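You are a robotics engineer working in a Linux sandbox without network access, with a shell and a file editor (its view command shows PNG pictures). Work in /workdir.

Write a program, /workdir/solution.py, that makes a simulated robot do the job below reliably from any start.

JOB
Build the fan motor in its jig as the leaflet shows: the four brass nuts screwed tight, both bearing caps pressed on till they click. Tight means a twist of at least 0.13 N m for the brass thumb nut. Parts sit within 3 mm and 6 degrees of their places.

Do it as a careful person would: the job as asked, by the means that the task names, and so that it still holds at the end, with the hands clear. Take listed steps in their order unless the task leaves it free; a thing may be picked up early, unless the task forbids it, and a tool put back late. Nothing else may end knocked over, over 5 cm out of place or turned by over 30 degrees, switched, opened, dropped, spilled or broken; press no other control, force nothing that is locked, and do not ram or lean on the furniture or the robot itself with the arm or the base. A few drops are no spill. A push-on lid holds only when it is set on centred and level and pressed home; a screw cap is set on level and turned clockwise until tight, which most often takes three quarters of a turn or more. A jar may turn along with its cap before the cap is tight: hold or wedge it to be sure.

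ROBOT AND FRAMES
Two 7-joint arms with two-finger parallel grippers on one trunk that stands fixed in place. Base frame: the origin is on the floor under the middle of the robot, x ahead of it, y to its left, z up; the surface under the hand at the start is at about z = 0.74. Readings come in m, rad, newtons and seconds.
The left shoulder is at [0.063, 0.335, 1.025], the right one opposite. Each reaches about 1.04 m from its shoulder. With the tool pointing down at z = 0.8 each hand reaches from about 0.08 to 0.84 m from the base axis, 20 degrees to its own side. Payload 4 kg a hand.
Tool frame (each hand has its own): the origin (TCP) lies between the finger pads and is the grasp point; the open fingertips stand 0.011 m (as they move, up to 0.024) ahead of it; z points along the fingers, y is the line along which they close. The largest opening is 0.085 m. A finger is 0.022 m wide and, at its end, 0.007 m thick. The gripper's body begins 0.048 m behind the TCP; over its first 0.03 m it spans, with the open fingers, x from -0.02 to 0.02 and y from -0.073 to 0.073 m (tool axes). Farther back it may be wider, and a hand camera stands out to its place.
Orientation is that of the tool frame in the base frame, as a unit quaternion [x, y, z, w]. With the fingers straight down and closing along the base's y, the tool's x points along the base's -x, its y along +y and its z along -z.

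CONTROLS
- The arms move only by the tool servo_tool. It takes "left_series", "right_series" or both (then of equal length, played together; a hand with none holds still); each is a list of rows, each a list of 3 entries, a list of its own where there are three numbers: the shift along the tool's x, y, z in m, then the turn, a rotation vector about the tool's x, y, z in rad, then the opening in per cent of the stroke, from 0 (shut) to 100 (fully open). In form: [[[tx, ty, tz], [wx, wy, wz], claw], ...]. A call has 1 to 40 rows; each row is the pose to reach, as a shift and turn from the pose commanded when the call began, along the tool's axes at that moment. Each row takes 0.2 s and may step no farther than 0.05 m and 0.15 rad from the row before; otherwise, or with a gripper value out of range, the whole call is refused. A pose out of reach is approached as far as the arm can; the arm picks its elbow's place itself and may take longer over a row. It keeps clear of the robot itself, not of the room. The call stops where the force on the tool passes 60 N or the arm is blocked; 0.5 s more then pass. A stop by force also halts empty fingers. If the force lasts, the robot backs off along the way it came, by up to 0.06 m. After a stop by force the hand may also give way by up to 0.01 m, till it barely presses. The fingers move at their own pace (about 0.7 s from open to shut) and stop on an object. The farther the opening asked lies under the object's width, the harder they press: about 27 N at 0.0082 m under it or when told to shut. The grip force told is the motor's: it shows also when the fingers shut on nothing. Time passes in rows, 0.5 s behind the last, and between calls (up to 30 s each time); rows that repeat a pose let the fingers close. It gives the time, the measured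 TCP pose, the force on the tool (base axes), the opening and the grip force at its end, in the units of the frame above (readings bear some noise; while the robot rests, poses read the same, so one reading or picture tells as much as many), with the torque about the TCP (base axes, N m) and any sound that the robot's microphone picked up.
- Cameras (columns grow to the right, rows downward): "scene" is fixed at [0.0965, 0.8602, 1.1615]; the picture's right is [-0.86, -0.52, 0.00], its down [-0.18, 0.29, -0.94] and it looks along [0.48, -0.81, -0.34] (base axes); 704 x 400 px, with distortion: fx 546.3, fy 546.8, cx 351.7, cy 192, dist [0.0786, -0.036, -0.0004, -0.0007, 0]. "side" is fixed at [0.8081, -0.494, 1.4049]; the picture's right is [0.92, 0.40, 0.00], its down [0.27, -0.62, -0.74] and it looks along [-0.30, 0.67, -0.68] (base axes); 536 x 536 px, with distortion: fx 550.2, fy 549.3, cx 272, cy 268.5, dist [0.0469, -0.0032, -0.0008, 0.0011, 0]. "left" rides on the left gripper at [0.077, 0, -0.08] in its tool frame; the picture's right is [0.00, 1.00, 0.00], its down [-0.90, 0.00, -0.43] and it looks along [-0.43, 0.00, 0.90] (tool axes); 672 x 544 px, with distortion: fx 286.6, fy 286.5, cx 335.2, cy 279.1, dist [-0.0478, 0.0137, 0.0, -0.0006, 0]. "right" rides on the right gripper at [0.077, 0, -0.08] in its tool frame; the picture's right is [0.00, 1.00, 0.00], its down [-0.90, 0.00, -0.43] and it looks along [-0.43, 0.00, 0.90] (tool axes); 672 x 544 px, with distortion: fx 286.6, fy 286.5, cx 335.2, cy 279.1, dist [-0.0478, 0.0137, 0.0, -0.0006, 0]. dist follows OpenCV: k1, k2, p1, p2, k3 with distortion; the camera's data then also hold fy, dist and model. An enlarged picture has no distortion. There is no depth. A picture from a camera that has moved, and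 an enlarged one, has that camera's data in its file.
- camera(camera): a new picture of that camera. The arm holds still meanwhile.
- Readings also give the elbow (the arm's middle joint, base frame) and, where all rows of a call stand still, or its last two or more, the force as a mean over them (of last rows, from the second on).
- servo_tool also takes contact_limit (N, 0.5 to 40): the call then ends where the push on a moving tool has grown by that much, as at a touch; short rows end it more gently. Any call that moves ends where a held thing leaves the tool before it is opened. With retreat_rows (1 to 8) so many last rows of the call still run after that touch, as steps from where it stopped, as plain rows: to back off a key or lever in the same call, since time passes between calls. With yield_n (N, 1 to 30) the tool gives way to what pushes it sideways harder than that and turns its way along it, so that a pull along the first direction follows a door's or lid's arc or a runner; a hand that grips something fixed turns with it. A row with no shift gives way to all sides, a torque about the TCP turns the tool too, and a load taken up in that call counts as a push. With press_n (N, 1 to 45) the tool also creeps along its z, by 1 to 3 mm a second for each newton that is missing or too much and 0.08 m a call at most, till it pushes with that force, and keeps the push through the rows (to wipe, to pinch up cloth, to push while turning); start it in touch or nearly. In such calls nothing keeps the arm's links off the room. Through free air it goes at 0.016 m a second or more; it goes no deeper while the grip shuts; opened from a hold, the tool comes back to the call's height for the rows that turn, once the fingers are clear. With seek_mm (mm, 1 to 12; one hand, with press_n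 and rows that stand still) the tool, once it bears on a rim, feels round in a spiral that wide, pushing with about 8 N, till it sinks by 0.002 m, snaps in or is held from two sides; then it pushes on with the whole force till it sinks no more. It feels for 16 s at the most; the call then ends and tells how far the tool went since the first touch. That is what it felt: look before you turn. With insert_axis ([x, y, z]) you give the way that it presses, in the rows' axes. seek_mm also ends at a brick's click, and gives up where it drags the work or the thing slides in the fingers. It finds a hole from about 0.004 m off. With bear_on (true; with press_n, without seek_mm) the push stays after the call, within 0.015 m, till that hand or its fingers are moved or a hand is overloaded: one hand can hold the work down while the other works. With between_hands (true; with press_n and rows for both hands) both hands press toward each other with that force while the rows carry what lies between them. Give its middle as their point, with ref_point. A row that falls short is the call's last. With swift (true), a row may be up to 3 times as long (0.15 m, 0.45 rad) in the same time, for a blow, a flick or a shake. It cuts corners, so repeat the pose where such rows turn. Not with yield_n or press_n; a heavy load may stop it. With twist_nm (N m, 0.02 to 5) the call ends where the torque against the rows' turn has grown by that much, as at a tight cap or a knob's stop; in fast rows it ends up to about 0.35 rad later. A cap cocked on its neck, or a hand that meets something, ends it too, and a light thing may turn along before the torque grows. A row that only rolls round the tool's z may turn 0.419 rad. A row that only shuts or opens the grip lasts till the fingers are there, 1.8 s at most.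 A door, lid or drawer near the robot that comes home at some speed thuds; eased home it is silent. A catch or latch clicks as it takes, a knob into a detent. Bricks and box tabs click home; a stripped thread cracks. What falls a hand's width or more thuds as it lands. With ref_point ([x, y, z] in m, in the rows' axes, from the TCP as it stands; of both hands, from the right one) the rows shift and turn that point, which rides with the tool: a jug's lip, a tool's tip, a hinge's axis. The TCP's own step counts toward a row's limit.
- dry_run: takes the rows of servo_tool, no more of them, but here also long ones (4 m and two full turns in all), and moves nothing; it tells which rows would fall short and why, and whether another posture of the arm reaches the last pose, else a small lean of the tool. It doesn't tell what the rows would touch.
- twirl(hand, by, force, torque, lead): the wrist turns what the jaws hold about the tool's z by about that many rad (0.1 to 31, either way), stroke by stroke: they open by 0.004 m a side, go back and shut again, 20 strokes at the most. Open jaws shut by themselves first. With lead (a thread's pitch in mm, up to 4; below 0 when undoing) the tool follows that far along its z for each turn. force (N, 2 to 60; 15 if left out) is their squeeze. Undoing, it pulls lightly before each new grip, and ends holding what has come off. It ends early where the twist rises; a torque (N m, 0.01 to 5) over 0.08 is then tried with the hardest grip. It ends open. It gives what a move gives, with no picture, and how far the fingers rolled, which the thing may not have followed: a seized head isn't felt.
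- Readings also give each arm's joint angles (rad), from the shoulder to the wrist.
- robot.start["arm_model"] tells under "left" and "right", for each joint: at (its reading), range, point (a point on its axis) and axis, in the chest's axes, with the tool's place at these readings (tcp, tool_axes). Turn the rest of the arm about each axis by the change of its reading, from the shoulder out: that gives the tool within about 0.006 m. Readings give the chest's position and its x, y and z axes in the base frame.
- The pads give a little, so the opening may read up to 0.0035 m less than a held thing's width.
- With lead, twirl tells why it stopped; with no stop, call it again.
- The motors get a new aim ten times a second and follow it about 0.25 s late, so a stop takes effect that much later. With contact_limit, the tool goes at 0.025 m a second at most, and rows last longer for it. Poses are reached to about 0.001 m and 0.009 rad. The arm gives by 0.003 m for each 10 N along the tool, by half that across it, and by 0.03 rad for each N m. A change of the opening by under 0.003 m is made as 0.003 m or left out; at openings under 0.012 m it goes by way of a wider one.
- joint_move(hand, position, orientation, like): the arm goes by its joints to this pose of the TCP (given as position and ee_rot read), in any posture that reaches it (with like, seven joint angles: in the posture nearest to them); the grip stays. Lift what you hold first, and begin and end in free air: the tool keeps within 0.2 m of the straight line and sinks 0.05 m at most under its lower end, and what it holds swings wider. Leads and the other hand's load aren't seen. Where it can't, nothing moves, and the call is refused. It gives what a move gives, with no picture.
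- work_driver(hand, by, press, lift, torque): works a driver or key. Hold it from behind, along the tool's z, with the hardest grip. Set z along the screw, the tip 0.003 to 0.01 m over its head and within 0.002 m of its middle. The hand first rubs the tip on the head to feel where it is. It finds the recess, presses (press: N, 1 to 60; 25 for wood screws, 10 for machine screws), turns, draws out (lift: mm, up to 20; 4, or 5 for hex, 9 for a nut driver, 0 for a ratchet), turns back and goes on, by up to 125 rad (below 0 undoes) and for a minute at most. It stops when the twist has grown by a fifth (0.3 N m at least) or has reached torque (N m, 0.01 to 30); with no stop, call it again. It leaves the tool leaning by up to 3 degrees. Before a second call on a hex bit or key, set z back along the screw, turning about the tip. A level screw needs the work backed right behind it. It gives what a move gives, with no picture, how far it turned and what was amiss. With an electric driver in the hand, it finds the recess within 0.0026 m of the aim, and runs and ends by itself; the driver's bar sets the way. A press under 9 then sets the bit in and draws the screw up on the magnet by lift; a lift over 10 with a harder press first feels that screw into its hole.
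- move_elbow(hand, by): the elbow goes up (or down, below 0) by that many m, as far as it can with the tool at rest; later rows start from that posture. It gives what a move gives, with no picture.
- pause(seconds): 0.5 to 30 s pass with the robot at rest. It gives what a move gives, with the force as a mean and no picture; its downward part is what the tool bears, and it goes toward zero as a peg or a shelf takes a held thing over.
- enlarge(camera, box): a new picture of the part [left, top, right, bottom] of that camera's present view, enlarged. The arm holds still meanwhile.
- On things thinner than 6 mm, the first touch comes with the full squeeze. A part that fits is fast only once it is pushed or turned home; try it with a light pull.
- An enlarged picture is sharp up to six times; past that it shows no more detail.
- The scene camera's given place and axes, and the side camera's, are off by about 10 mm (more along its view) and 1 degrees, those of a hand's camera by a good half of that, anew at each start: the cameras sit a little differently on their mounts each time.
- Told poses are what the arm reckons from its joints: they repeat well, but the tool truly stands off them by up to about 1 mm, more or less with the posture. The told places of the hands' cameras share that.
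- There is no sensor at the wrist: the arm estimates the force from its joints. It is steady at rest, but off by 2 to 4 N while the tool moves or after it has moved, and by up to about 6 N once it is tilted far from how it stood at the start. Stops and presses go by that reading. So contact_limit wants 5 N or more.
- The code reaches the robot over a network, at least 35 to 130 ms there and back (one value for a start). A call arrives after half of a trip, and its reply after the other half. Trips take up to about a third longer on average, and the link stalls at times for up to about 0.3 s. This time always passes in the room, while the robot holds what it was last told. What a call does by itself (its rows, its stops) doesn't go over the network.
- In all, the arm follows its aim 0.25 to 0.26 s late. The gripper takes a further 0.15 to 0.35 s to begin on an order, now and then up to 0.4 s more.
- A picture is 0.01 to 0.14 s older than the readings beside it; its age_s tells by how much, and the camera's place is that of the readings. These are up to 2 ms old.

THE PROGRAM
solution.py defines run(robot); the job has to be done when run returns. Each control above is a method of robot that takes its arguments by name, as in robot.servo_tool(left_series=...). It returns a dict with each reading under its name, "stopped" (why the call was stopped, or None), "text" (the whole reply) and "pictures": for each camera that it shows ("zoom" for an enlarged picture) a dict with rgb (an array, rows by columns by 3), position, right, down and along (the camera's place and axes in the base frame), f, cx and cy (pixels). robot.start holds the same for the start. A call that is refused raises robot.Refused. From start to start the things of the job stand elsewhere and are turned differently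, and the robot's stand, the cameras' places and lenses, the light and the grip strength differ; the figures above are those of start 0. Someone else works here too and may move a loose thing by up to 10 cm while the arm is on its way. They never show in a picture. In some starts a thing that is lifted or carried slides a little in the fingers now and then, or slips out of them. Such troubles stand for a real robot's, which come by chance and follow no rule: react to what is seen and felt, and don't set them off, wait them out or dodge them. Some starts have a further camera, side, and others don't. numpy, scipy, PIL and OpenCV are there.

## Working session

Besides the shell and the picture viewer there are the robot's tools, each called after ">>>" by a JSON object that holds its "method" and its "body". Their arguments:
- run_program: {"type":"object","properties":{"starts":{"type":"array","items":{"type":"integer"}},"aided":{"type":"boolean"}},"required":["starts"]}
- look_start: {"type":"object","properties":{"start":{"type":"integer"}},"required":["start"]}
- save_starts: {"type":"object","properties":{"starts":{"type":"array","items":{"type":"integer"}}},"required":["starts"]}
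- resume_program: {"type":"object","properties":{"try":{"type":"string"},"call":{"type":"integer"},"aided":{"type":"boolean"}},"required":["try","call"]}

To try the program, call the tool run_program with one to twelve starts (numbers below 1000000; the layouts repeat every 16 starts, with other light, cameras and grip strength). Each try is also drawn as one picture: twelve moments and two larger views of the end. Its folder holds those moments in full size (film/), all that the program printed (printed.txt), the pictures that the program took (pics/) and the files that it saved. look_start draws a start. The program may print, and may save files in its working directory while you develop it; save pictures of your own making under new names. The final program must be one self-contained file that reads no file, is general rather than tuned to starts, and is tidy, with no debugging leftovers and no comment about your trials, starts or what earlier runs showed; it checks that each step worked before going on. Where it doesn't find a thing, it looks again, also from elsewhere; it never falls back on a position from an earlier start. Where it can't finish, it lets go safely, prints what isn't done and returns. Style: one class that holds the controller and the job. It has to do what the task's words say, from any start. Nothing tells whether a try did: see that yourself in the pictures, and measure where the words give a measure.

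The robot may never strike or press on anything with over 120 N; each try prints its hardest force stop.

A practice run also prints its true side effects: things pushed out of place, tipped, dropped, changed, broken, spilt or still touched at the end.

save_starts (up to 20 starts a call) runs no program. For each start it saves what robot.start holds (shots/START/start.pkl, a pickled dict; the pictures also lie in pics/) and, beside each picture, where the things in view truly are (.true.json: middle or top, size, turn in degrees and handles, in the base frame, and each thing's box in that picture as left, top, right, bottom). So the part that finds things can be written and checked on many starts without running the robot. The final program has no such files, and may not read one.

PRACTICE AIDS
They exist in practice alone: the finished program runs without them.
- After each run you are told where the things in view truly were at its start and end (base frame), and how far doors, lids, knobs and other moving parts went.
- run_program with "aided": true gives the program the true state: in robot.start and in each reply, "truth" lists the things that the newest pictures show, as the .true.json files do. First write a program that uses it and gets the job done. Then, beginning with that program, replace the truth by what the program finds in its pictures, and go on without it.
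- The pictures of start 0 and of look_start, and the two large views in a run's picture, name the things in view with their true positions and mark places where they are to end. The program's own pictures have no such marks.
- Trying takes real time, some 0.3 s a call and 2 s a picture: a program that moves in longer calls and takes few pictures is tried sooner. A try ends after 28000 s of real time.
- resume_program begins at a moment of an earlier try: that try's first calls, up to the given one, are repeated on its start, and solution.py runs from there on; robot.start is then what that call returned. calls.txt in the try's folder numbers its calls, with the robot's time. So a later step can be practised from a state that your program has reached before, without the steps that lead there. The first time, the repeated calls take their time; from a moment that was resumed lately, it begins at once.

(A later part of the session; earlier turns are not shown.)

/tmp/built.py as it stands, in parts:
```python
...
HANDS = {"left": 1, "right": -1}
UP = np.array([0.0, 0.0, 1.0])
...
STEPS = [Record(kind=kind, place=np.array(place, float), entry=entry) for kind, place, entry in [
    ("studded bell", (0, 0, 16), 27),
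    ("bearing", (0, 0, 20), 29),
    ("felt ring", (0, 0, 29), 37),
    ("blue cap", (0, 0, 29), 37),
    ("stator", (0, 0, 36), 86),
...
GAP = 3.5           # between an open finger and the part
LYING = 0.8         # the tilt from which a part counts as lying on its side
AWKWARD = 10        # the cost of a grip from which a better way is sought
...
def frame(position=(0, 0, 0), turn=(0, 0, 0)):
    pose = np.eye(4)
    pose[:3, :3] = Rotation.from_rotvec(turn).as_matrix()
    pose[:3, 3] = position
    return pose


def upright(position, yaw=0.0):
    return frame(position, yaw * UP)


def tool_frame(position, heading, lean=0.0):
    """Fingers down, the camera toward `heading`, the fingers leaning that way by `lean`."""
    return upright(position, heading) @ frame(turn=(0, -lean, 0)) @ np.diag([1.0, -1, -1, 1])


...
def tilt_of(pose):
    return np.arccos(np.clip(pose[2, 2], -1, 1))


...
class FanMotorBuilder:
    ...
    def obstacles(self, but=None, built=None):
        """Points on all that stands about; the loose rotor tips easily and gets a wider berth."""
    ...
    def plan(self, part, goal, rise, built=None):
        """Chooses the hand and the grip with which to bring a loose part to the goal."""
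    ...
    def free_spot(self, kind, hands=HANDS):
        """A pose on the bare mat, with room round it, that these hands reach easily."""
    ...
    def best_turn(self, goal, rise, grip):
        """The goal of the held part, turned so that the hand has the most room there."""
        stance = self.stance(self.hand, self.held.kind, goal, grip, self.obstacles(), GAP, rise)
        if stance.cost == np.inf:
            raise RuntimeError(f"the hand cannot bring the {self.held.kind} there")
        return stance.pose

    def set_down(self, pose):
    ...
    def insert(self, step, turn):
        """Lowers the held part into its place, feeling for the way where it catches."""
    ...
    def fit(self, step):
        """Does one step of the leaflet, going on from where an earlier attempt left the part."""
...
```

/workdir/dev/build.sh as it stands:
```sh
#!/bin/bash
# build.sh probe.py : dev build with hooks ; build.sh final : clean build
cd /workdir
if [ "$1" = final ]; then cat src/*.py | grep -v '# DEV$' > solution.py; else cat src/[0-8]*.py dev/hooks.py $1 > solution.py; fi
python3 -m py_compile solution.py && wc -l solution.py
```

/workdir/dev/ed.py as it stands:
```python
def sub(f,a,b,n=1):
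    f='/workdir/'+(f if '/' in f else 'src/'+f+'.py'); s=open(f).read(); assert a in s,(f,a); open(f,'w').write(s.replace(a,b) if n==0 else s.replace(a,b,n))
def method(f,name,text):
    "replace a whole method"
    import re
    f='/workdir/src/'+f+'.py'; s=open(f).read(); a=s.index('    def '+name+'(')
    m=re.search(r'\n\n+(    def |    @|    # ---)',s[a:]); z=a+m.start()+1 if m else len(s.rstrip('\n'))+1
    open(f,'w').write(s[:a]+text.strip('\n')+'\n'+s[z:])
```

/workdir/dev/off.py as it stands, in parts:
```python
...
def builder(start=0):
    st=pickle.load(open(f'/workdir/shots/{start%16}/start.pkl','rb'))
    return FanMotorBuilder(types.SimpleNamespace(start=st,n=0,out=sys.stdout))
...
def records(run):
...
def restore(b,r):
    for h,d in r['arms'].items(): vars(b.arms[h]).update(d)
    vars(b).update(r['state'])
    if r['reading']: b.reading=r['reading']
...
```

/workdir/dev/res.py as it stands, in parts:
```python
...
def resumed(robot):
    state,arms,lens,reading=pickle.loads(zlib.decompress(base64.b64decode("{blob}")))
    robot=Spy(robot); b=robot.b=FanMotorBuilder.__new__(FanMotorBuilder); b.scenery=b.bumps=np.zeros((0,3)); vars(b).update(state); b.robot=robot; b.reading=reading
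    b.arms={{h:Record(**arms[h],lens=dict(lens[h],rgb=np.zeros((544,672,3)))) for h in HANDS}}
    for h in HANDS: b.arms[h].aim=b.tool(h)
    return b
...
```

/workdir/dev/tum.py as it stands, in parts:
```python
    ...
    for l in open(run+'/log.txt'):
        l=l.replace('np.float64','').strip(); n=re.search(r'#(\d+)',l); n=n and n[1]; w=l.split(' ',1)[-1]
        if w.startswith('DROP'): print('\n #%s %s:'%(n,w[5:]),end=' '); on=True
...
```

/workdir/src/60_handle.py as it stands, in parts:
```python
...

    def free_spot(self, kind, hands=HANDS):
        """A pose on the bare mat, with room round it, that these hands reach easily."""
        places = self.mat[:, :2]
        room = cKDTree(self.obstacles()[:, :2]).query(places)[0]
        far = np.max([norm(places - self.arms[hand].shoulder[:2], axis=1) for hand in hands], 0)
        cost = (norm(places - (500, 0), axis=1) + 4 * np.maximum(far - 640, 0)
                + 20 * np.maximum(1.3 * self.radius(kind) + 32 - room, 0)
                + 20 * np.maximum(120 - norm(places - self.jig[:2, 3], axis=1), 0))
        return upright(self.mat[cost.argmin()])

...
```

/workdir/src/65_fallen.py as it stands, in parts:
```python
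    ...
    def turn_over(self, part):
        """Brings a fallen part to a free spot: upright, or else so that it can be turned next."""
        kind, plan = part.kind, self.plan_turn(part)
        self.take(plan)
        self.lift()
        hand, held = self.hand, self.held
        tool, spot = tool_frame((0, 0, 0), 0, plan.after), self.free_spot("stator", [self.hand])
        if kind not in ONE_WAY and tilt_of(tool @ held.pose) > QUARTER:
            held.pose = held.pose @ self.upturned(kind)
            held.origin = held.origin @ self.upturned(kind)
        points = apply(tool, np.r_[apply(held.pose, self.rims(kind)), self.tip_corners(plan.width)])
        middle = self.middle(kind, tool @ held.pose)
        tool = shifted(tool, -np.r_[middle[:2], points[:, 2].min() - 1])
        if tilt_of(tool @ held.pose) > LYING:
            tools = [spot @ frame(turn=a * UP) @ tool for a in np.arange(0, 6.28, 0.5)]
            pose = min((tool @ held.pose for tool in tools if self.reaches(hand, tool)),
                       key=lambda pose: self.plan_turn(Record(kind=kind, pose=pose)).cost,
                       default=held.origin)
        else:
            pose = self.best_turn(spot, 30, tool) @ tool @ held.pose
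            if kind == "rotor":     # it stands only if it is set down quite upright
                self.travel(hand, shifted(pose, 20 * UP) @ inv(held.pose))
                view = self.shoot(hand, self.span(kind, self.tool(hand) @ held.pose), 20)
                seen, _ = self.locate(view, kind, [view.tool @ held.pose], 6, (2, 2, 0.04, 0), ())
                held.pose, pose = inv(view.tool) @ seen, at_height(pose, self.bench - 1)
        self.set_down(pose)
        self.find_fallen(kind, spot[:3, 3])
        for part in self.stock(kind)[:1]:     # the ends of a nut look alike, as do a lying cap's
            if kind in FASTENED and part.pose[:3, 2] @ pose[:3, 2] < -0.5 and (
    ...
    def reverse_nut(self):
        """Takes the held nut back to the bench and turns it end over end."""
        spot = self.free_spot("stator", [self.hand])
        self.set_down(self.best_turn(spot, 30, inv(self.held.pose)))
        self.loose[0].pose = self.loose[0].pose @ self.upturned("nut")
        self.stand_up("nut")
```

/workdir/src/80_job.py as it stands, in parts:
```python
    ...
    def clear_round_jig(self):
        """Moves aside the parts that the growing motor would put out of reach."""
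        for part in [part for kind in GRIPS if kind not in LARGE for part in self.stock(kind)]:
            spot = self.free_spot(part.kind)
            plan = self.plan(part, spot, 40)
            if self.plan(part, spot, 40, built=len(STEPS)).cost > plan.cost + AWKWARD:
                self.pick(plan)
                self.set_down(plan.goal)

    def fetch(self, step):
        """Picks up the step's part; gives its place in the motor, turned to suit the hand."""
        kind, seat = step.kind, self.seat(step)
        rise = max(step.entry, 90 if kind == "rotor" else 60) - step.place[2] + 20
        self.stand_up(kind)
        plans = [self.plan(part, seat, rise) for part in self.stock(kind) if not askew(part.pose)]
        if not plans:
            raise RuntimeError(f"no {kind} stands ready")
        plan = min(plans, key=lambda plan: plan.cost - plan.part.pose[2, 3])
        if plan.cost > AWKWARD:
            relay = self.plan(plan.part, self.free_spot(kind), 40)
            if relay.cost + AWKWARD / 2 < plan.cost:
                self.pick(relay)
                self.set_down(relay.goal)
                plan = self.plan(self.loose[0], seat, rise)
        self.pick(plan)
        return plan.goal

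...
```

View /workdir/dev/a.png

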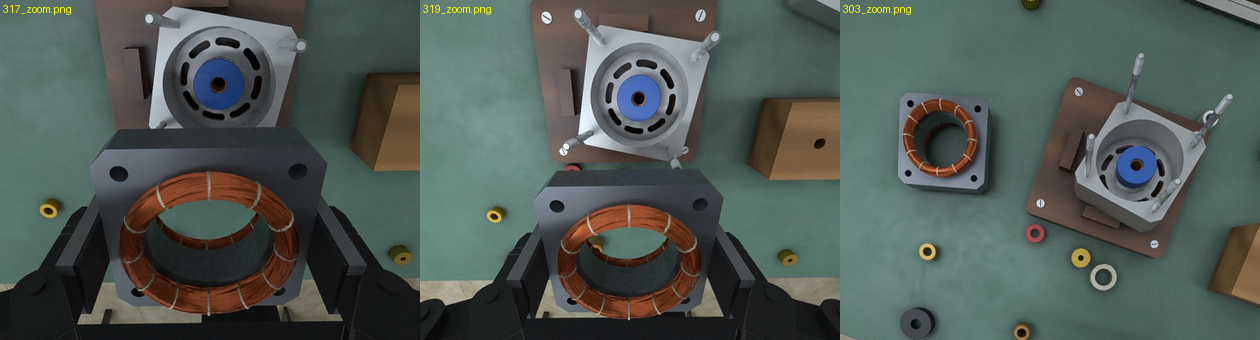

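```bash
cd /workdir && python3 - <<'E'
import sys; sys.path.insert(0,'dev')
from ed import *
sub('60_handle','''    def free_spot(self, kind, hands=HANDS):
        """A pose on the bare mat, with room round it, that these hands reach easily."""''','''    def free_spots(self, kind, hands=HANDS):
        """Poses on the bare mat, with room round them and in easy reach, the best first."""''')
sub('60_handle','''        return upright(self.mat[cost.argmin()])''','''        return [upright(place) for place in self.mat[cost.argsort()[:1200:40]]]''')
method('60_handle','best_turn','''    def spot_for(self, tool):
        """A free spot, turned so that the working hand has room to take this pose over it."""
        points, best = self.obstacles(), Record(cost=np.inf)
        for spot, turn in product(self.free_spots("stator", [self.hand]), (0, 0.4, 0.8, 1.2)):
            if best.cost > AWKWARD:
                stance = self.stance(self.hand, self.held.kind, spot @ frame(turn=turn * UP), tool,
                                     points, GAP, 30)
                best = min(best, stance, key=lambda stance: stance.cost)
        if best.cost == np.inf:
            raise RuntimeError(f"there is no place to put the {self.held.kind} down")
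        return best.pose
''')
sub('65_fallen','''        tool, spot = tool_frame((0, 0, 0), 0, plan.after), self.free_spot("stator", [self.hand])
''','''        tool = tool_frame((0, 0, 0), 0, plan.after)
''')
sub('65_fallen','''            tools = [spot @''','''            spot = self.spot_for(tool)
            tools = [spot @''')
sub('65_fallen','''            pose = self.best_turn(spot, 30, tool) @ tool @ held.pose
''','''            pose = spot @ tool @ held.pose
''')
sub('65_fallen','''        if tilt_of(tool @ held.pose) > LYING:
            spot = self.spot_for(tool)
''','''        spot = self.spot_for(tool)
        if tilt_of(tool @ held.pose) > LYING:
''')
sub('65_fallen',''').cost,
                       default=held.origin)''',''').cost)''')
sub('65_fallen','''        spot = self.free_spot("stator", [self.hand])
        self.set_down(self.best_turn(spot, 30, inv(self.held.pose)))
''','''        self.set_down(self.spot_for(inv(self.held.pose)))
''')
sub('80_job','self.free_spot(part.kind)','self.free_spots(part.kind)[0]')
sub('80_job','self.free_spot(kind)','self.free_spots(kind)[0]')
E
grep -n "free_spot(\|best_turn" src/*; sed -n '/def turn_over/,/def stand_up/p' src/65_fallen.py; python3 - <<'E'
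import sys,time; sys.path.insert(0,'dev')
from off import *
for run,n in (('038_start351',441),('038_start341',86),('037_start346',470),('037_start344',200),('037_start349',450)):
    b=builder(0); R=records('runs/'+run); restore(b,R[n-1]); out=[]
    for kind in ('front bell','nut'):
      for hand in HANDS:
        for lean in (-.7,0,1.0):
            b.hand=hand; b.held=Record(kind=kind); t=time.time()
            try: out.append('%s %.0fs'%(b.spot_for(tool_frame((0,0,25),0,lean))[:2,3].astype(int),time.time()-t))
            except RuntimeError: out.append('NONE')
    print(run,*out)
E
cat dev/res.py
```

```text
    def turn_over(self, part):
        """Brings a fallen part to a free spot: upright, or else so that it can be turned next."""
        kind, plan = part.kind, self.plan_turn(part)
        self.take(plan)
        self.lift()
        hand, held = self.hand, self.held
        tool = tool_frame((0, 0, 0), 0, plan.after)
        if kind not in ONE_WAY and tilt_of(tool @ held.pose) > QUARTER:
            held.pose = held.pose @ self.upturned(kind)
            held.origin = held.origin @ self.upturned(kind)
        points = apply(tool, np.r_[apply(held.pose, self.rims(kind)), self.tip_corners(plan.width)])
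        middle = self.middle(kind, tool @ held.pose)
        tool = shifted(tool, -np.r_[middle[:2], points[:, 2].min() - 1])
        spot = self.spot_for(tool)
        if tilt_of(tool @ held.pose) > LYING:
            tools = [spot @ frame(turn=a * UP) @ tool for a in np.arange(0, 6.28, 0.5)]
            pose = min((tool @ held.pose for tool in tools if self.reaches(hand, tool)),
                       key=lambda pose: self.plan_turn(Record(kind=kind, pose=pose)).cost)
        else:
            pose = spot @ tool @ held.pose
            if kind == "rotor":     # it stands only if it is set down quite upright
                self.travel(hand, shifted(pose, 20 * UP) @ inv(held.pose))
                view = self.shoot(hand, self.span(kind, self.tool(hand) @ held.pose), 20)
                seen, _ = self.locate(view, kind, [view.tool @ held.pose], 6, (2, 2, 0.04, 0), ())
                held.pose, pose = inv(view.tool) @ seen, at_height(pose, self.bench - 1)
        self.set_down(pose)
        self.find_fallen(kind, spot[:3, 3])
        for part in self.stock(kind)[:1]:     # the ends of a nut look alike, as do a lying cap's
            if kind in FASTENED and part.pose[:3, 2] @ pose[:3, 2] < -0.5 and (
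                    kind == "nut" or on_side(pose)):
                part.pose = part.pose @ self.upturned(kind)

    def stand_up(self, kind):
038_start351 [417  62] 0s [417  62] 0s [417  62] 0s [417  62] 0s [417  62] 0s [417  62] 0s [417  62] 0s [417  62] 0s [417  62] 0s [417  62] 0s [417  62] 0s [417  62] 0s
038_start341 [ 469 -143] 0s [ 469 -143] 0s [ 469 -143] 0s [ 469 -143] 0s [ 469 -143] 0s [ 469 -143] 0s [ 469 -143] 0s [ 469 -143] 0s [ 469 -143] 0s [ 469 -143] 0s [ 469 -143] 0s [ 469 -143] 0s
037_start346 [593 132] 0s [593 132] 0s [593 132] 0s [ 609 -163] 0s [ 609 -163] 0s [ 609 -163] 0s [593 132] 0s [593 132] 0s [593 132] 0s [ 609 -163] 0s [ 609 -163] 0s [ 609 -163] 0s
037_start344 [393 121] 0s [393 121] 0s [393 121] 0s [393 121] 0s [393 121] 0s [393 121] 0s [393 121] 0s [393 121] 0s [393 121] 0s [393 121] 0s [393 121] 0s [393 121] 0s
037_start349 [495  24] 0s [495  24] 0s [495  24] 0s [495  24] 0s [495  24] 0s [495  24] 0s [495  24] 0s [495  24] 0s [495  24] 0s [495  24] 0s [495  24] 0s [495  24] 0s
# res.py RUN N probe.py : build solution.py that resumes after call N with the builder's state
from off import *
import base64,zlib,os
run='runs/'+sys.argv[1]; R=records(run); n=int(sys.argv[2]); r=R[min(n+int(os.environ.get("S",0)),len(R)-1)]
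lens={h:{k:v for k,v in json.load(open(f'{run}/pics/000_{h}.json')).items()} for h in HANDS}
blob=base64.b64encode(zlib.compress(pickle.dumps((r['state'],r['arms'],lens,R[n-1]['reading'])))).decode()
open('/tmp/probe.py','w').write(f'''
import base64,zlib
def resumed(robot):
    state,arms,lens,reading=pickle.loads(zlib.decompress(base64.b64decode("{blob}")))
    robot=Spy(robot); b=robot.b=FanMotorBuilder.__new__(FanMotorBuilder); b.scenery=b.bumps=np.zeros((0,3)); vars(b).update(state); b.robot=robot; b.reading=reading
    b.arms={{h:Record(**arms[h],lens=dict(lens[h],rgb=np.zeros((544,672,3)))) for h in HANDS}}
    for h in HANDS: b.arms[h].aim=b.tool(h)
    return b
'''+open(sys.argv[3]).read())
os.system('dev/build.sh /tmp/probe.py')
```

```bash
cd /workdir; cat > dev/p11.py <<'E'
def run(robot):
    b=resumed(robot)
    b.fit(STEPS[b.done]); print("fitted")
E
python3 dev/res.py 038_start351 433 dev/p11.py
```

```text
1903 solution.py
```

>>> {"method": "resume_program", "body": {"try": "038_start351", "call": 433}}

```text
start 351: the program crashed; ended at 845 s after 32 calls; force stops 0; side effects: none; picture: runs/039_start351/film.png
truly, at the start (base frame, m): studded end bell middle [0.625, 0.102, 0.78], turned 179.0 degrees; front end bell middle [0.615, -0.179, 0.756], turned 18.0 degrees; sleeve bearing middle [0.308, -0.168, 0.748], turned 31.0 degrees; felt oil ring middle [0.372, 0.055, 0.744], turned -70.0 degrees; sleeve bearing middle [0.557, 0.02, 0.748], turned -53.0 degrees; felt oil ring middle [0.467, -0.151, 0.744], turned 116.0 degrees; wound stator middle [0.499, 0.113, 0.758], turned -17.0 degrees; motor rotor middle [0.366, -0.076, 0.799], turned 176.0 degrees; nylon spacer middle [0.48, 0.186, 0.745], turned 30.0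 degrees; thrust ring middle [0.425, 0.193, 0.744], turned -54.0 degrees; oil slinger middle [0.49, 0.256, 0.744], turned -46.0 degrees; blue bearing cap middle [0.407, 0.112, 0.745], turned 12.0 degrees; black bearing cap middle [0.364, -0.171, 0.745], turned -125.0 degrees; brass thumb nut middle [0.42, -0.206, 0.745], turned 40.0 degrees; brass thumb nut middle [0.386, -0.256, 0.745], turned -50.0 degrees; brass thumb nut middle [0.458, -0.091, 0.745], turned -76.0 degrees
truly, at the end (base frame, m): studded end bell middle [0.529, -0.069, 0.796], turned -180.0 degrees; front end bell middle [0.352, 0.012, 0.756], turned -143.0 degrees; sleeve bearing middle [0.308, -0.168, 0.748], turned 31.0 degrees; felt oil ring middle [0.529, -0.069, 0.773], turned -127.0 degrees; sleeve bearing middle [0.529, -0.069, 0.769], turned -120.0 degrees; felt oil ring middle [0.467, -0.151, 0.744], turned 116.0 degrees; wound stator middle [0.529, -0.069, 0.794], turned -90.0 degrees; motor rotor middle [0.529, -0.069, 0.807], turned -172.0 degrees; nylon spacer middle [0.529, -0.069, 0.809], turned -123.0 degrees; thrust ring middle [0.528, -0.069, 0.817], turned -75.0 degrees; oil slinger middle [0.49, 0.256, 0.744], turned -46.0 degrees; blue bearing cap middle [0.529, -0.069, 0.774], turned -44.0 degrees; black bearing cap middle [0.364, -0.171, 0.745], turned -125.0 degrees; brass thumb nut middle [0.42, -0.206, 0.745], turned 40.0 degrees; brass thumb nut middle [0.386, -0.256, 0.745], turned -50.0 degrees; brass thumb nut middle [0.458, -0.091, 0.745], turned -76.0 degrees
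Traceback (most recent call last):
  File "solution.py", line 1903, in run
    b.fit(STEPS[b.done]); print("fitted")
    ~~~~~^^^^^^^^^^^^^^^
  File "solution.py", line 1799, in fit
    self.insert(step, yaw_of(self.fetch(step)) - yaw_of(self.seat(step)))
                             ~~~~~~~~~~^^^^^^
  File "solution.py", line 1776, in fetch
    self.pick(plan)
    ~~~~~~~~~^^^^^^
  File "solution.py", line 1238, in pick
    self.take(plan)
    ~~~~~~~~~^^^^^^
  File "solution.py", line 1220, in take
    part, hand = self.approach(plan), plan.hand
                 ~~~~~~~~~~~~~^^^^^^
  File "solution.py", line 1209, in approach
    pose = self.look_again(plan, guess, shifted(tool, (top + 20 - lowest) * way))
  File "solution.py", line 1195, in look_again
    raise RuntimeError(f"the {kind} is no longer where it was seen")
RuntimeError: the front bell is no longer where it was seen
```

```bash
cd /workdir && cp dev/final_034.py solution.py; grep -v fallen runs/039_start351/log.txt | sed 's/np.float64//g; s/\([0-9]\.[0-9][0-9]\)[0-9]*/\1/g' | cut -c1-170; python3 - <<'E'
import sys; sys.path.insert(0,'dev')
from off import *
for r in records('runs/039_start351')[22:]:
    y=r['reading']; print(r['n'],r['name'][:3],y['clock'],y['left_position'],y['right_position'])
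E
```

```text
777#0 PICK front bell right -0.6 4.68 [416.58, 51.2, 779.06] 1.57 ((5.49), (0.97), 0, (4.17), (2.91), 76.0)
785#3   close look [0.18, 0.39, -0.57] 0.92
791#6   gripped front bell 76.0 41.0
792#8 SET DOWN front bell [417.25, 62.32, 741.73]
832#27 FOUND front bell [417.39, 61.63, 740.73] [0.0, 0.0, 1.0]
832#27 PICK front bell right 0 1.15 [417.39, 61.63, 740.73] 0.0 27.26
842#30   locate front bell [-2.51, -7.43, 0.01] 1.14 0.03
844#32   locate front bell [-3.79, -5.57, 0.01] -2.57 0.02
23 enl 825.4 [0.4166, 0.0626, 0.922] [0.4901, -0.5196, 1.0215]
24 ser 829.1 [0.424, 0.0726, 0.9215] [0.4901, -0.5196, 1.0215]
25 enl 829.1 [0.424, 0.0726, 0.9215] [0.4901, -0.5196, 1.0215]
26 ser 831.9 [0.2898, 0.0548, 0.9217] [0.4901, -0.5196, 1.0215]
27 enl 831.9 [0.2898, 0.0548, 0.9217] [0.4901, -0.5196, 1.0215]
28 ser 837.7 [0.4909, 0.5197, 1.0212] [0.4902, -0.5196, 1.0215]
29 ser 842.4 [0.4907, 0.5196, 1.0215] [0.4167, 0.0619, 0.8071]
30 enl 842.4 [0.4907, 0.5196, 1.0215] [0.4167, 0.0619, 0.8071]
31 ser 844.5 [0.4907, 0.5194, 1.0214] [0.3662, 0.0407, 0.8709]
32 enl 844.5 [0.4907, 0.5194, 1.0214] [0.3662, 0.0407, 0.8709]
```

```bash
cd /workdir && dev/build.sh final && wc -l solution.py && awk 'length>100' solution.py | head && grep -n "DEV\|note(" solution.py | head; python3 -m pyflakes solution.py 2>&1 | head; cp solution.py dev/final_040.py; diff dev/final_034.py solution.py
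```

```text
1838 solution.py
1838 solution.py
python3.13: No module named pyflakes
396a397,401
>     def contorted(self, hand):
>         """Whether the arm reaches back over its shoulder, where it has little range."""
>         angles = self.joints(hand)
>         return max(abs(angles[0]), abs(angles[2])) > 1.75
> 
398,405c403,408
<         """Swings an arm round that reaches back over its shoulder, where it has little range."""
<         arm, angles = self.arms[hand], self.joints(hand)
<         if max(abs(angles[0]), abs(angles[2])) > 1.75:
<             near = arm.shoulder + (320, 0, 30)
<             self.move(hand, tool_frame(near, yaw_of(arm.aim)))
<             self.command("joint_move", hand=hand, position=(near / 1e3).tolist(),
<                          orientation=[1, 0, 0, 0], like=[0, 0.1, 0, 1.8, 0, 1.2, 0])
<             arm.aim = self.tool(hand)
---
>         arm = self.arms[hand]
>         near = arm.shoulder + (320, 0, 30)
>         self.move(hand, tool_frame(near, yaw_of(arm.aim)))
>         self.command("joint_move", hand=hand, position=(near / 1e3).tolist(),
>                      orientation=[1, 0, 0, 0], like=[0, 0.1, 0, 1.8, 0, 1.2, 0])
>         arm.aim = self.tool(hand)
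1151a1155,1157
>         if self.contorted(hand):
>             self.straighten(hand)
>             self.travel(hand, self.rest_pose(hand))
1156a1163,1164
>         if self.contorted(hand):
>             self.park(hand)
1226c1234,1237
<         return (self.tool(self.hand) @ self.held.pose - poses[-1])[2, 3]
---
>         miss = (self.tool(self.hand) @ self.held.pose - poses[-1])[:3, 3]
>         if norm(miss[:2]) > 8:
>             raise RuntimeError(f"the arm fell short with the {self.held.kind}")
>         return miss[2]
1233,1234c1244,1245
<     def free_spot(self, kind, hands=HANDS):
<         """A pose on the bare mat, with room round it, that these hands reach easily."""
---
>     def free_spots(self, kind, hands=HANDS):
>         """Poses on the bare mat, with room round them and in easy reach, the best first."""
1241c1252
<         return upright(self.mat[cost.argmin()])
---
>         return [upright(place) for place in self.mat[cost.argsort()[:1200:40]]]
1243,1248c1254,1264
<     def best_turn(self, goal, rise, grip):
<         """The goal of the held part, turned so that the hand has the most room there."""
<         stance = self.stance(self.hand, self.held.kind, goal, grip, self.obstacles(), GAP, rise)
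<         if stance.cost == np.inf:
<             raise RuntimeError(f"the hand cannot bring the {self.held.kind} there")
<         return stance.pose
---
>     def spot_for(self, tool):
>         """A free spot, turned so that the working hand has room to take this pose over it."""
>         points, best = self.obstacles(), Record(cost=np.inf)
>         for spot, turn in product(self.free_spots("stator", [self.hand]), (0, 0.4, 0.8, 1.2)):
>             if best.cost > AWKWARD:
>                 stance = self.stance(self.hand, self.held.kind, spot @ frame(turn=turn * UP), tool,
>                                      points, GAP, 30)
>                 best = min(best, stance, key=lambda stance: stance.cost)
>         if best.cost == np.inf:
>             raise RuntimeError(f"there is no place to put the {self.held.kind} down")
>         return best.pose
1280c1296
<             step, tilts = 0.09, [0, 1.13, 1.3, 1.44, QUARTER, 1.7, 1.84]
---
>             step, tilts = 0.09, [0, 1.13, 1.3, 1.44, QUARTER, 1.7, 1.84, 0.95, 0.75, 0.55, 0.35]
1312c1328
<         scale = self.scale(view, guesses[0][:3, 3])
---
>         scale, fits = self.scale(view, guesses[0][:3, 3]), []
1315,1321c1331,1338
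<         plain = kind == "rotor" and on_side(guesses[0])
<         views = [self.coarser(view, factor, plain) for factor in factors]
<         pose = self.search(views[0], kind, guesses, span)
<         for picture in views:
<             pose, support = self.refine(picture, kind, pose, freedom * np.array([3, 3, 0.2, 0.2]),
<                                         screens)
<         return pose, support
---
>         slack = freedom * np.array([3, 3, 0.2, 0.2])
>         for plain in {False, kind == "rotor" and on_side(guesses[0])}:
>             views = [self.coarser(view, factor, plain) for factor in factors]
>             pose = self.search(views[0], kind, guesses, span)
>             for picture in views:
>                 pose, support = self.refine(picture, kind, pose, slack, screens)
>             fits.append((pose, support))
>         return max(fits, key=lambda fit: fit[1])
1359c1376,1377
<             if support > 0.5 and self.colour_fits(view, kind, pose, shaded=True):
---
>             promising = support > (0.42 if kind in LARGE else 0.5)
>             if promising and self.colour_fits(view, kind, pose, shaded=True):
1361c1379
<                 if kind in SQUARE and on_side(pose):    # its box looks the same either way round
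---
>                 if kind in LARGE and support > 0.3:     # lying, it looks alike either way round
1363,1364c1381,1383
<                     pose, support = max((self.confirm(views, kind, guess, screens)
<                                          for guess in (pose, mirrored)), key=lambda fit: fit[1])
---
>                     fits = [self.confirm(views, kind, guess, screens)
>                             for guess in (pose, mirrored)[:1 + on_side(pose)]]
>                     pose, support = max((pose, support), *fits, key=lambda fit: fit[1])
1369c1388
<                     if kind in LARGE and support > 0.85:
---
>                     if kind in LARGE and support > (0.75 if kind == "rotor" else 0.85):
1386,1388c1405,1407
<         poses = self.spot_fallen(self.circle(self.hand, area, 165), kind, near)
<         self.loose = [part for part in self.loose if not (
<             part.kind == kind and askew(part.pose) and norm(part.pose[:3, 3] - near) < 110)]
---
>         views = self.circle(self.hand, area, 165)
>         self.forget_doubtful(kind, near)
>         poses = self.spot_fallen(views, kind, near)
1390c1409
<             low = pose[2, 3] < self.bench + 4
---
>             low = pose[2, 3] < self.bench + 6
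1401a1421,1427
>     def forget_doubtful(self, kind, near):
>         """Forgets how a part lay here before, and what it may have been mistaken for."""
>         sure = {id(part) for other in GRIPS for part in self.stock(other)
>                 if other != kind or not askew(part.pose)}
>         self.loose = [part for part in self.loose
>                       if id(part) in sure or norm(part.pose[:3, 3] - near) > 110]
> 
1445c1471
<                                                   (0, -2.5, 2.5, -5, 5)):
---
>                                                   (0, -2.5, 2.5, -5, 5, -8, 8)):
1475c1501
<         tool, spot = tool_frame((0, 0, 0), 0, plan.after), self.free_spot("stator", [self.hand])
---
>         tool = tool_frame((0, 0, 0), 0, plan.after)
1481a1508
>         spot = self.spot_for(tool)
1485,1486c1512
<                        key=lambda pose: self.plan_turn(Record(kind=kind, pose=pose)).cost,
<                        default=held.origin)
---
>                        key=lambda pose: self.plan_turn(Record(kind=kind, pose=pose)).cost)
1488c1514
<             pose = self.best_turn(spot, 30, tool) @ tool @ held.pose
---
>             pose = spot @ tool @ held.pose
1509,1510c1535
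<         spot = self.free_spot("stator", [self.hand])
<         self.set_down(self.best_turn(spot, 30, inv(self.held.pose)))
---
>         self.set_down(self.spot_for(inv(self.held.pose)))
1710c1735
<             spot = self.free_spot(part.kind)
---
>             spot = self.free_spots(part.kind)[0]
1726c1751
<             relay = self.plan(plan.part, self.free_spot(kind), 40)
---
>             relay = self.plan(plan.part, self.free_spots(kind)[0], 40)
1776,1777d1800
<         for hand in HANDS:
<             self.straighten(hand)
1796c1819
<             for hand in HANDS:
---
>             for hand in filter(self.contorted, HANDS):
```

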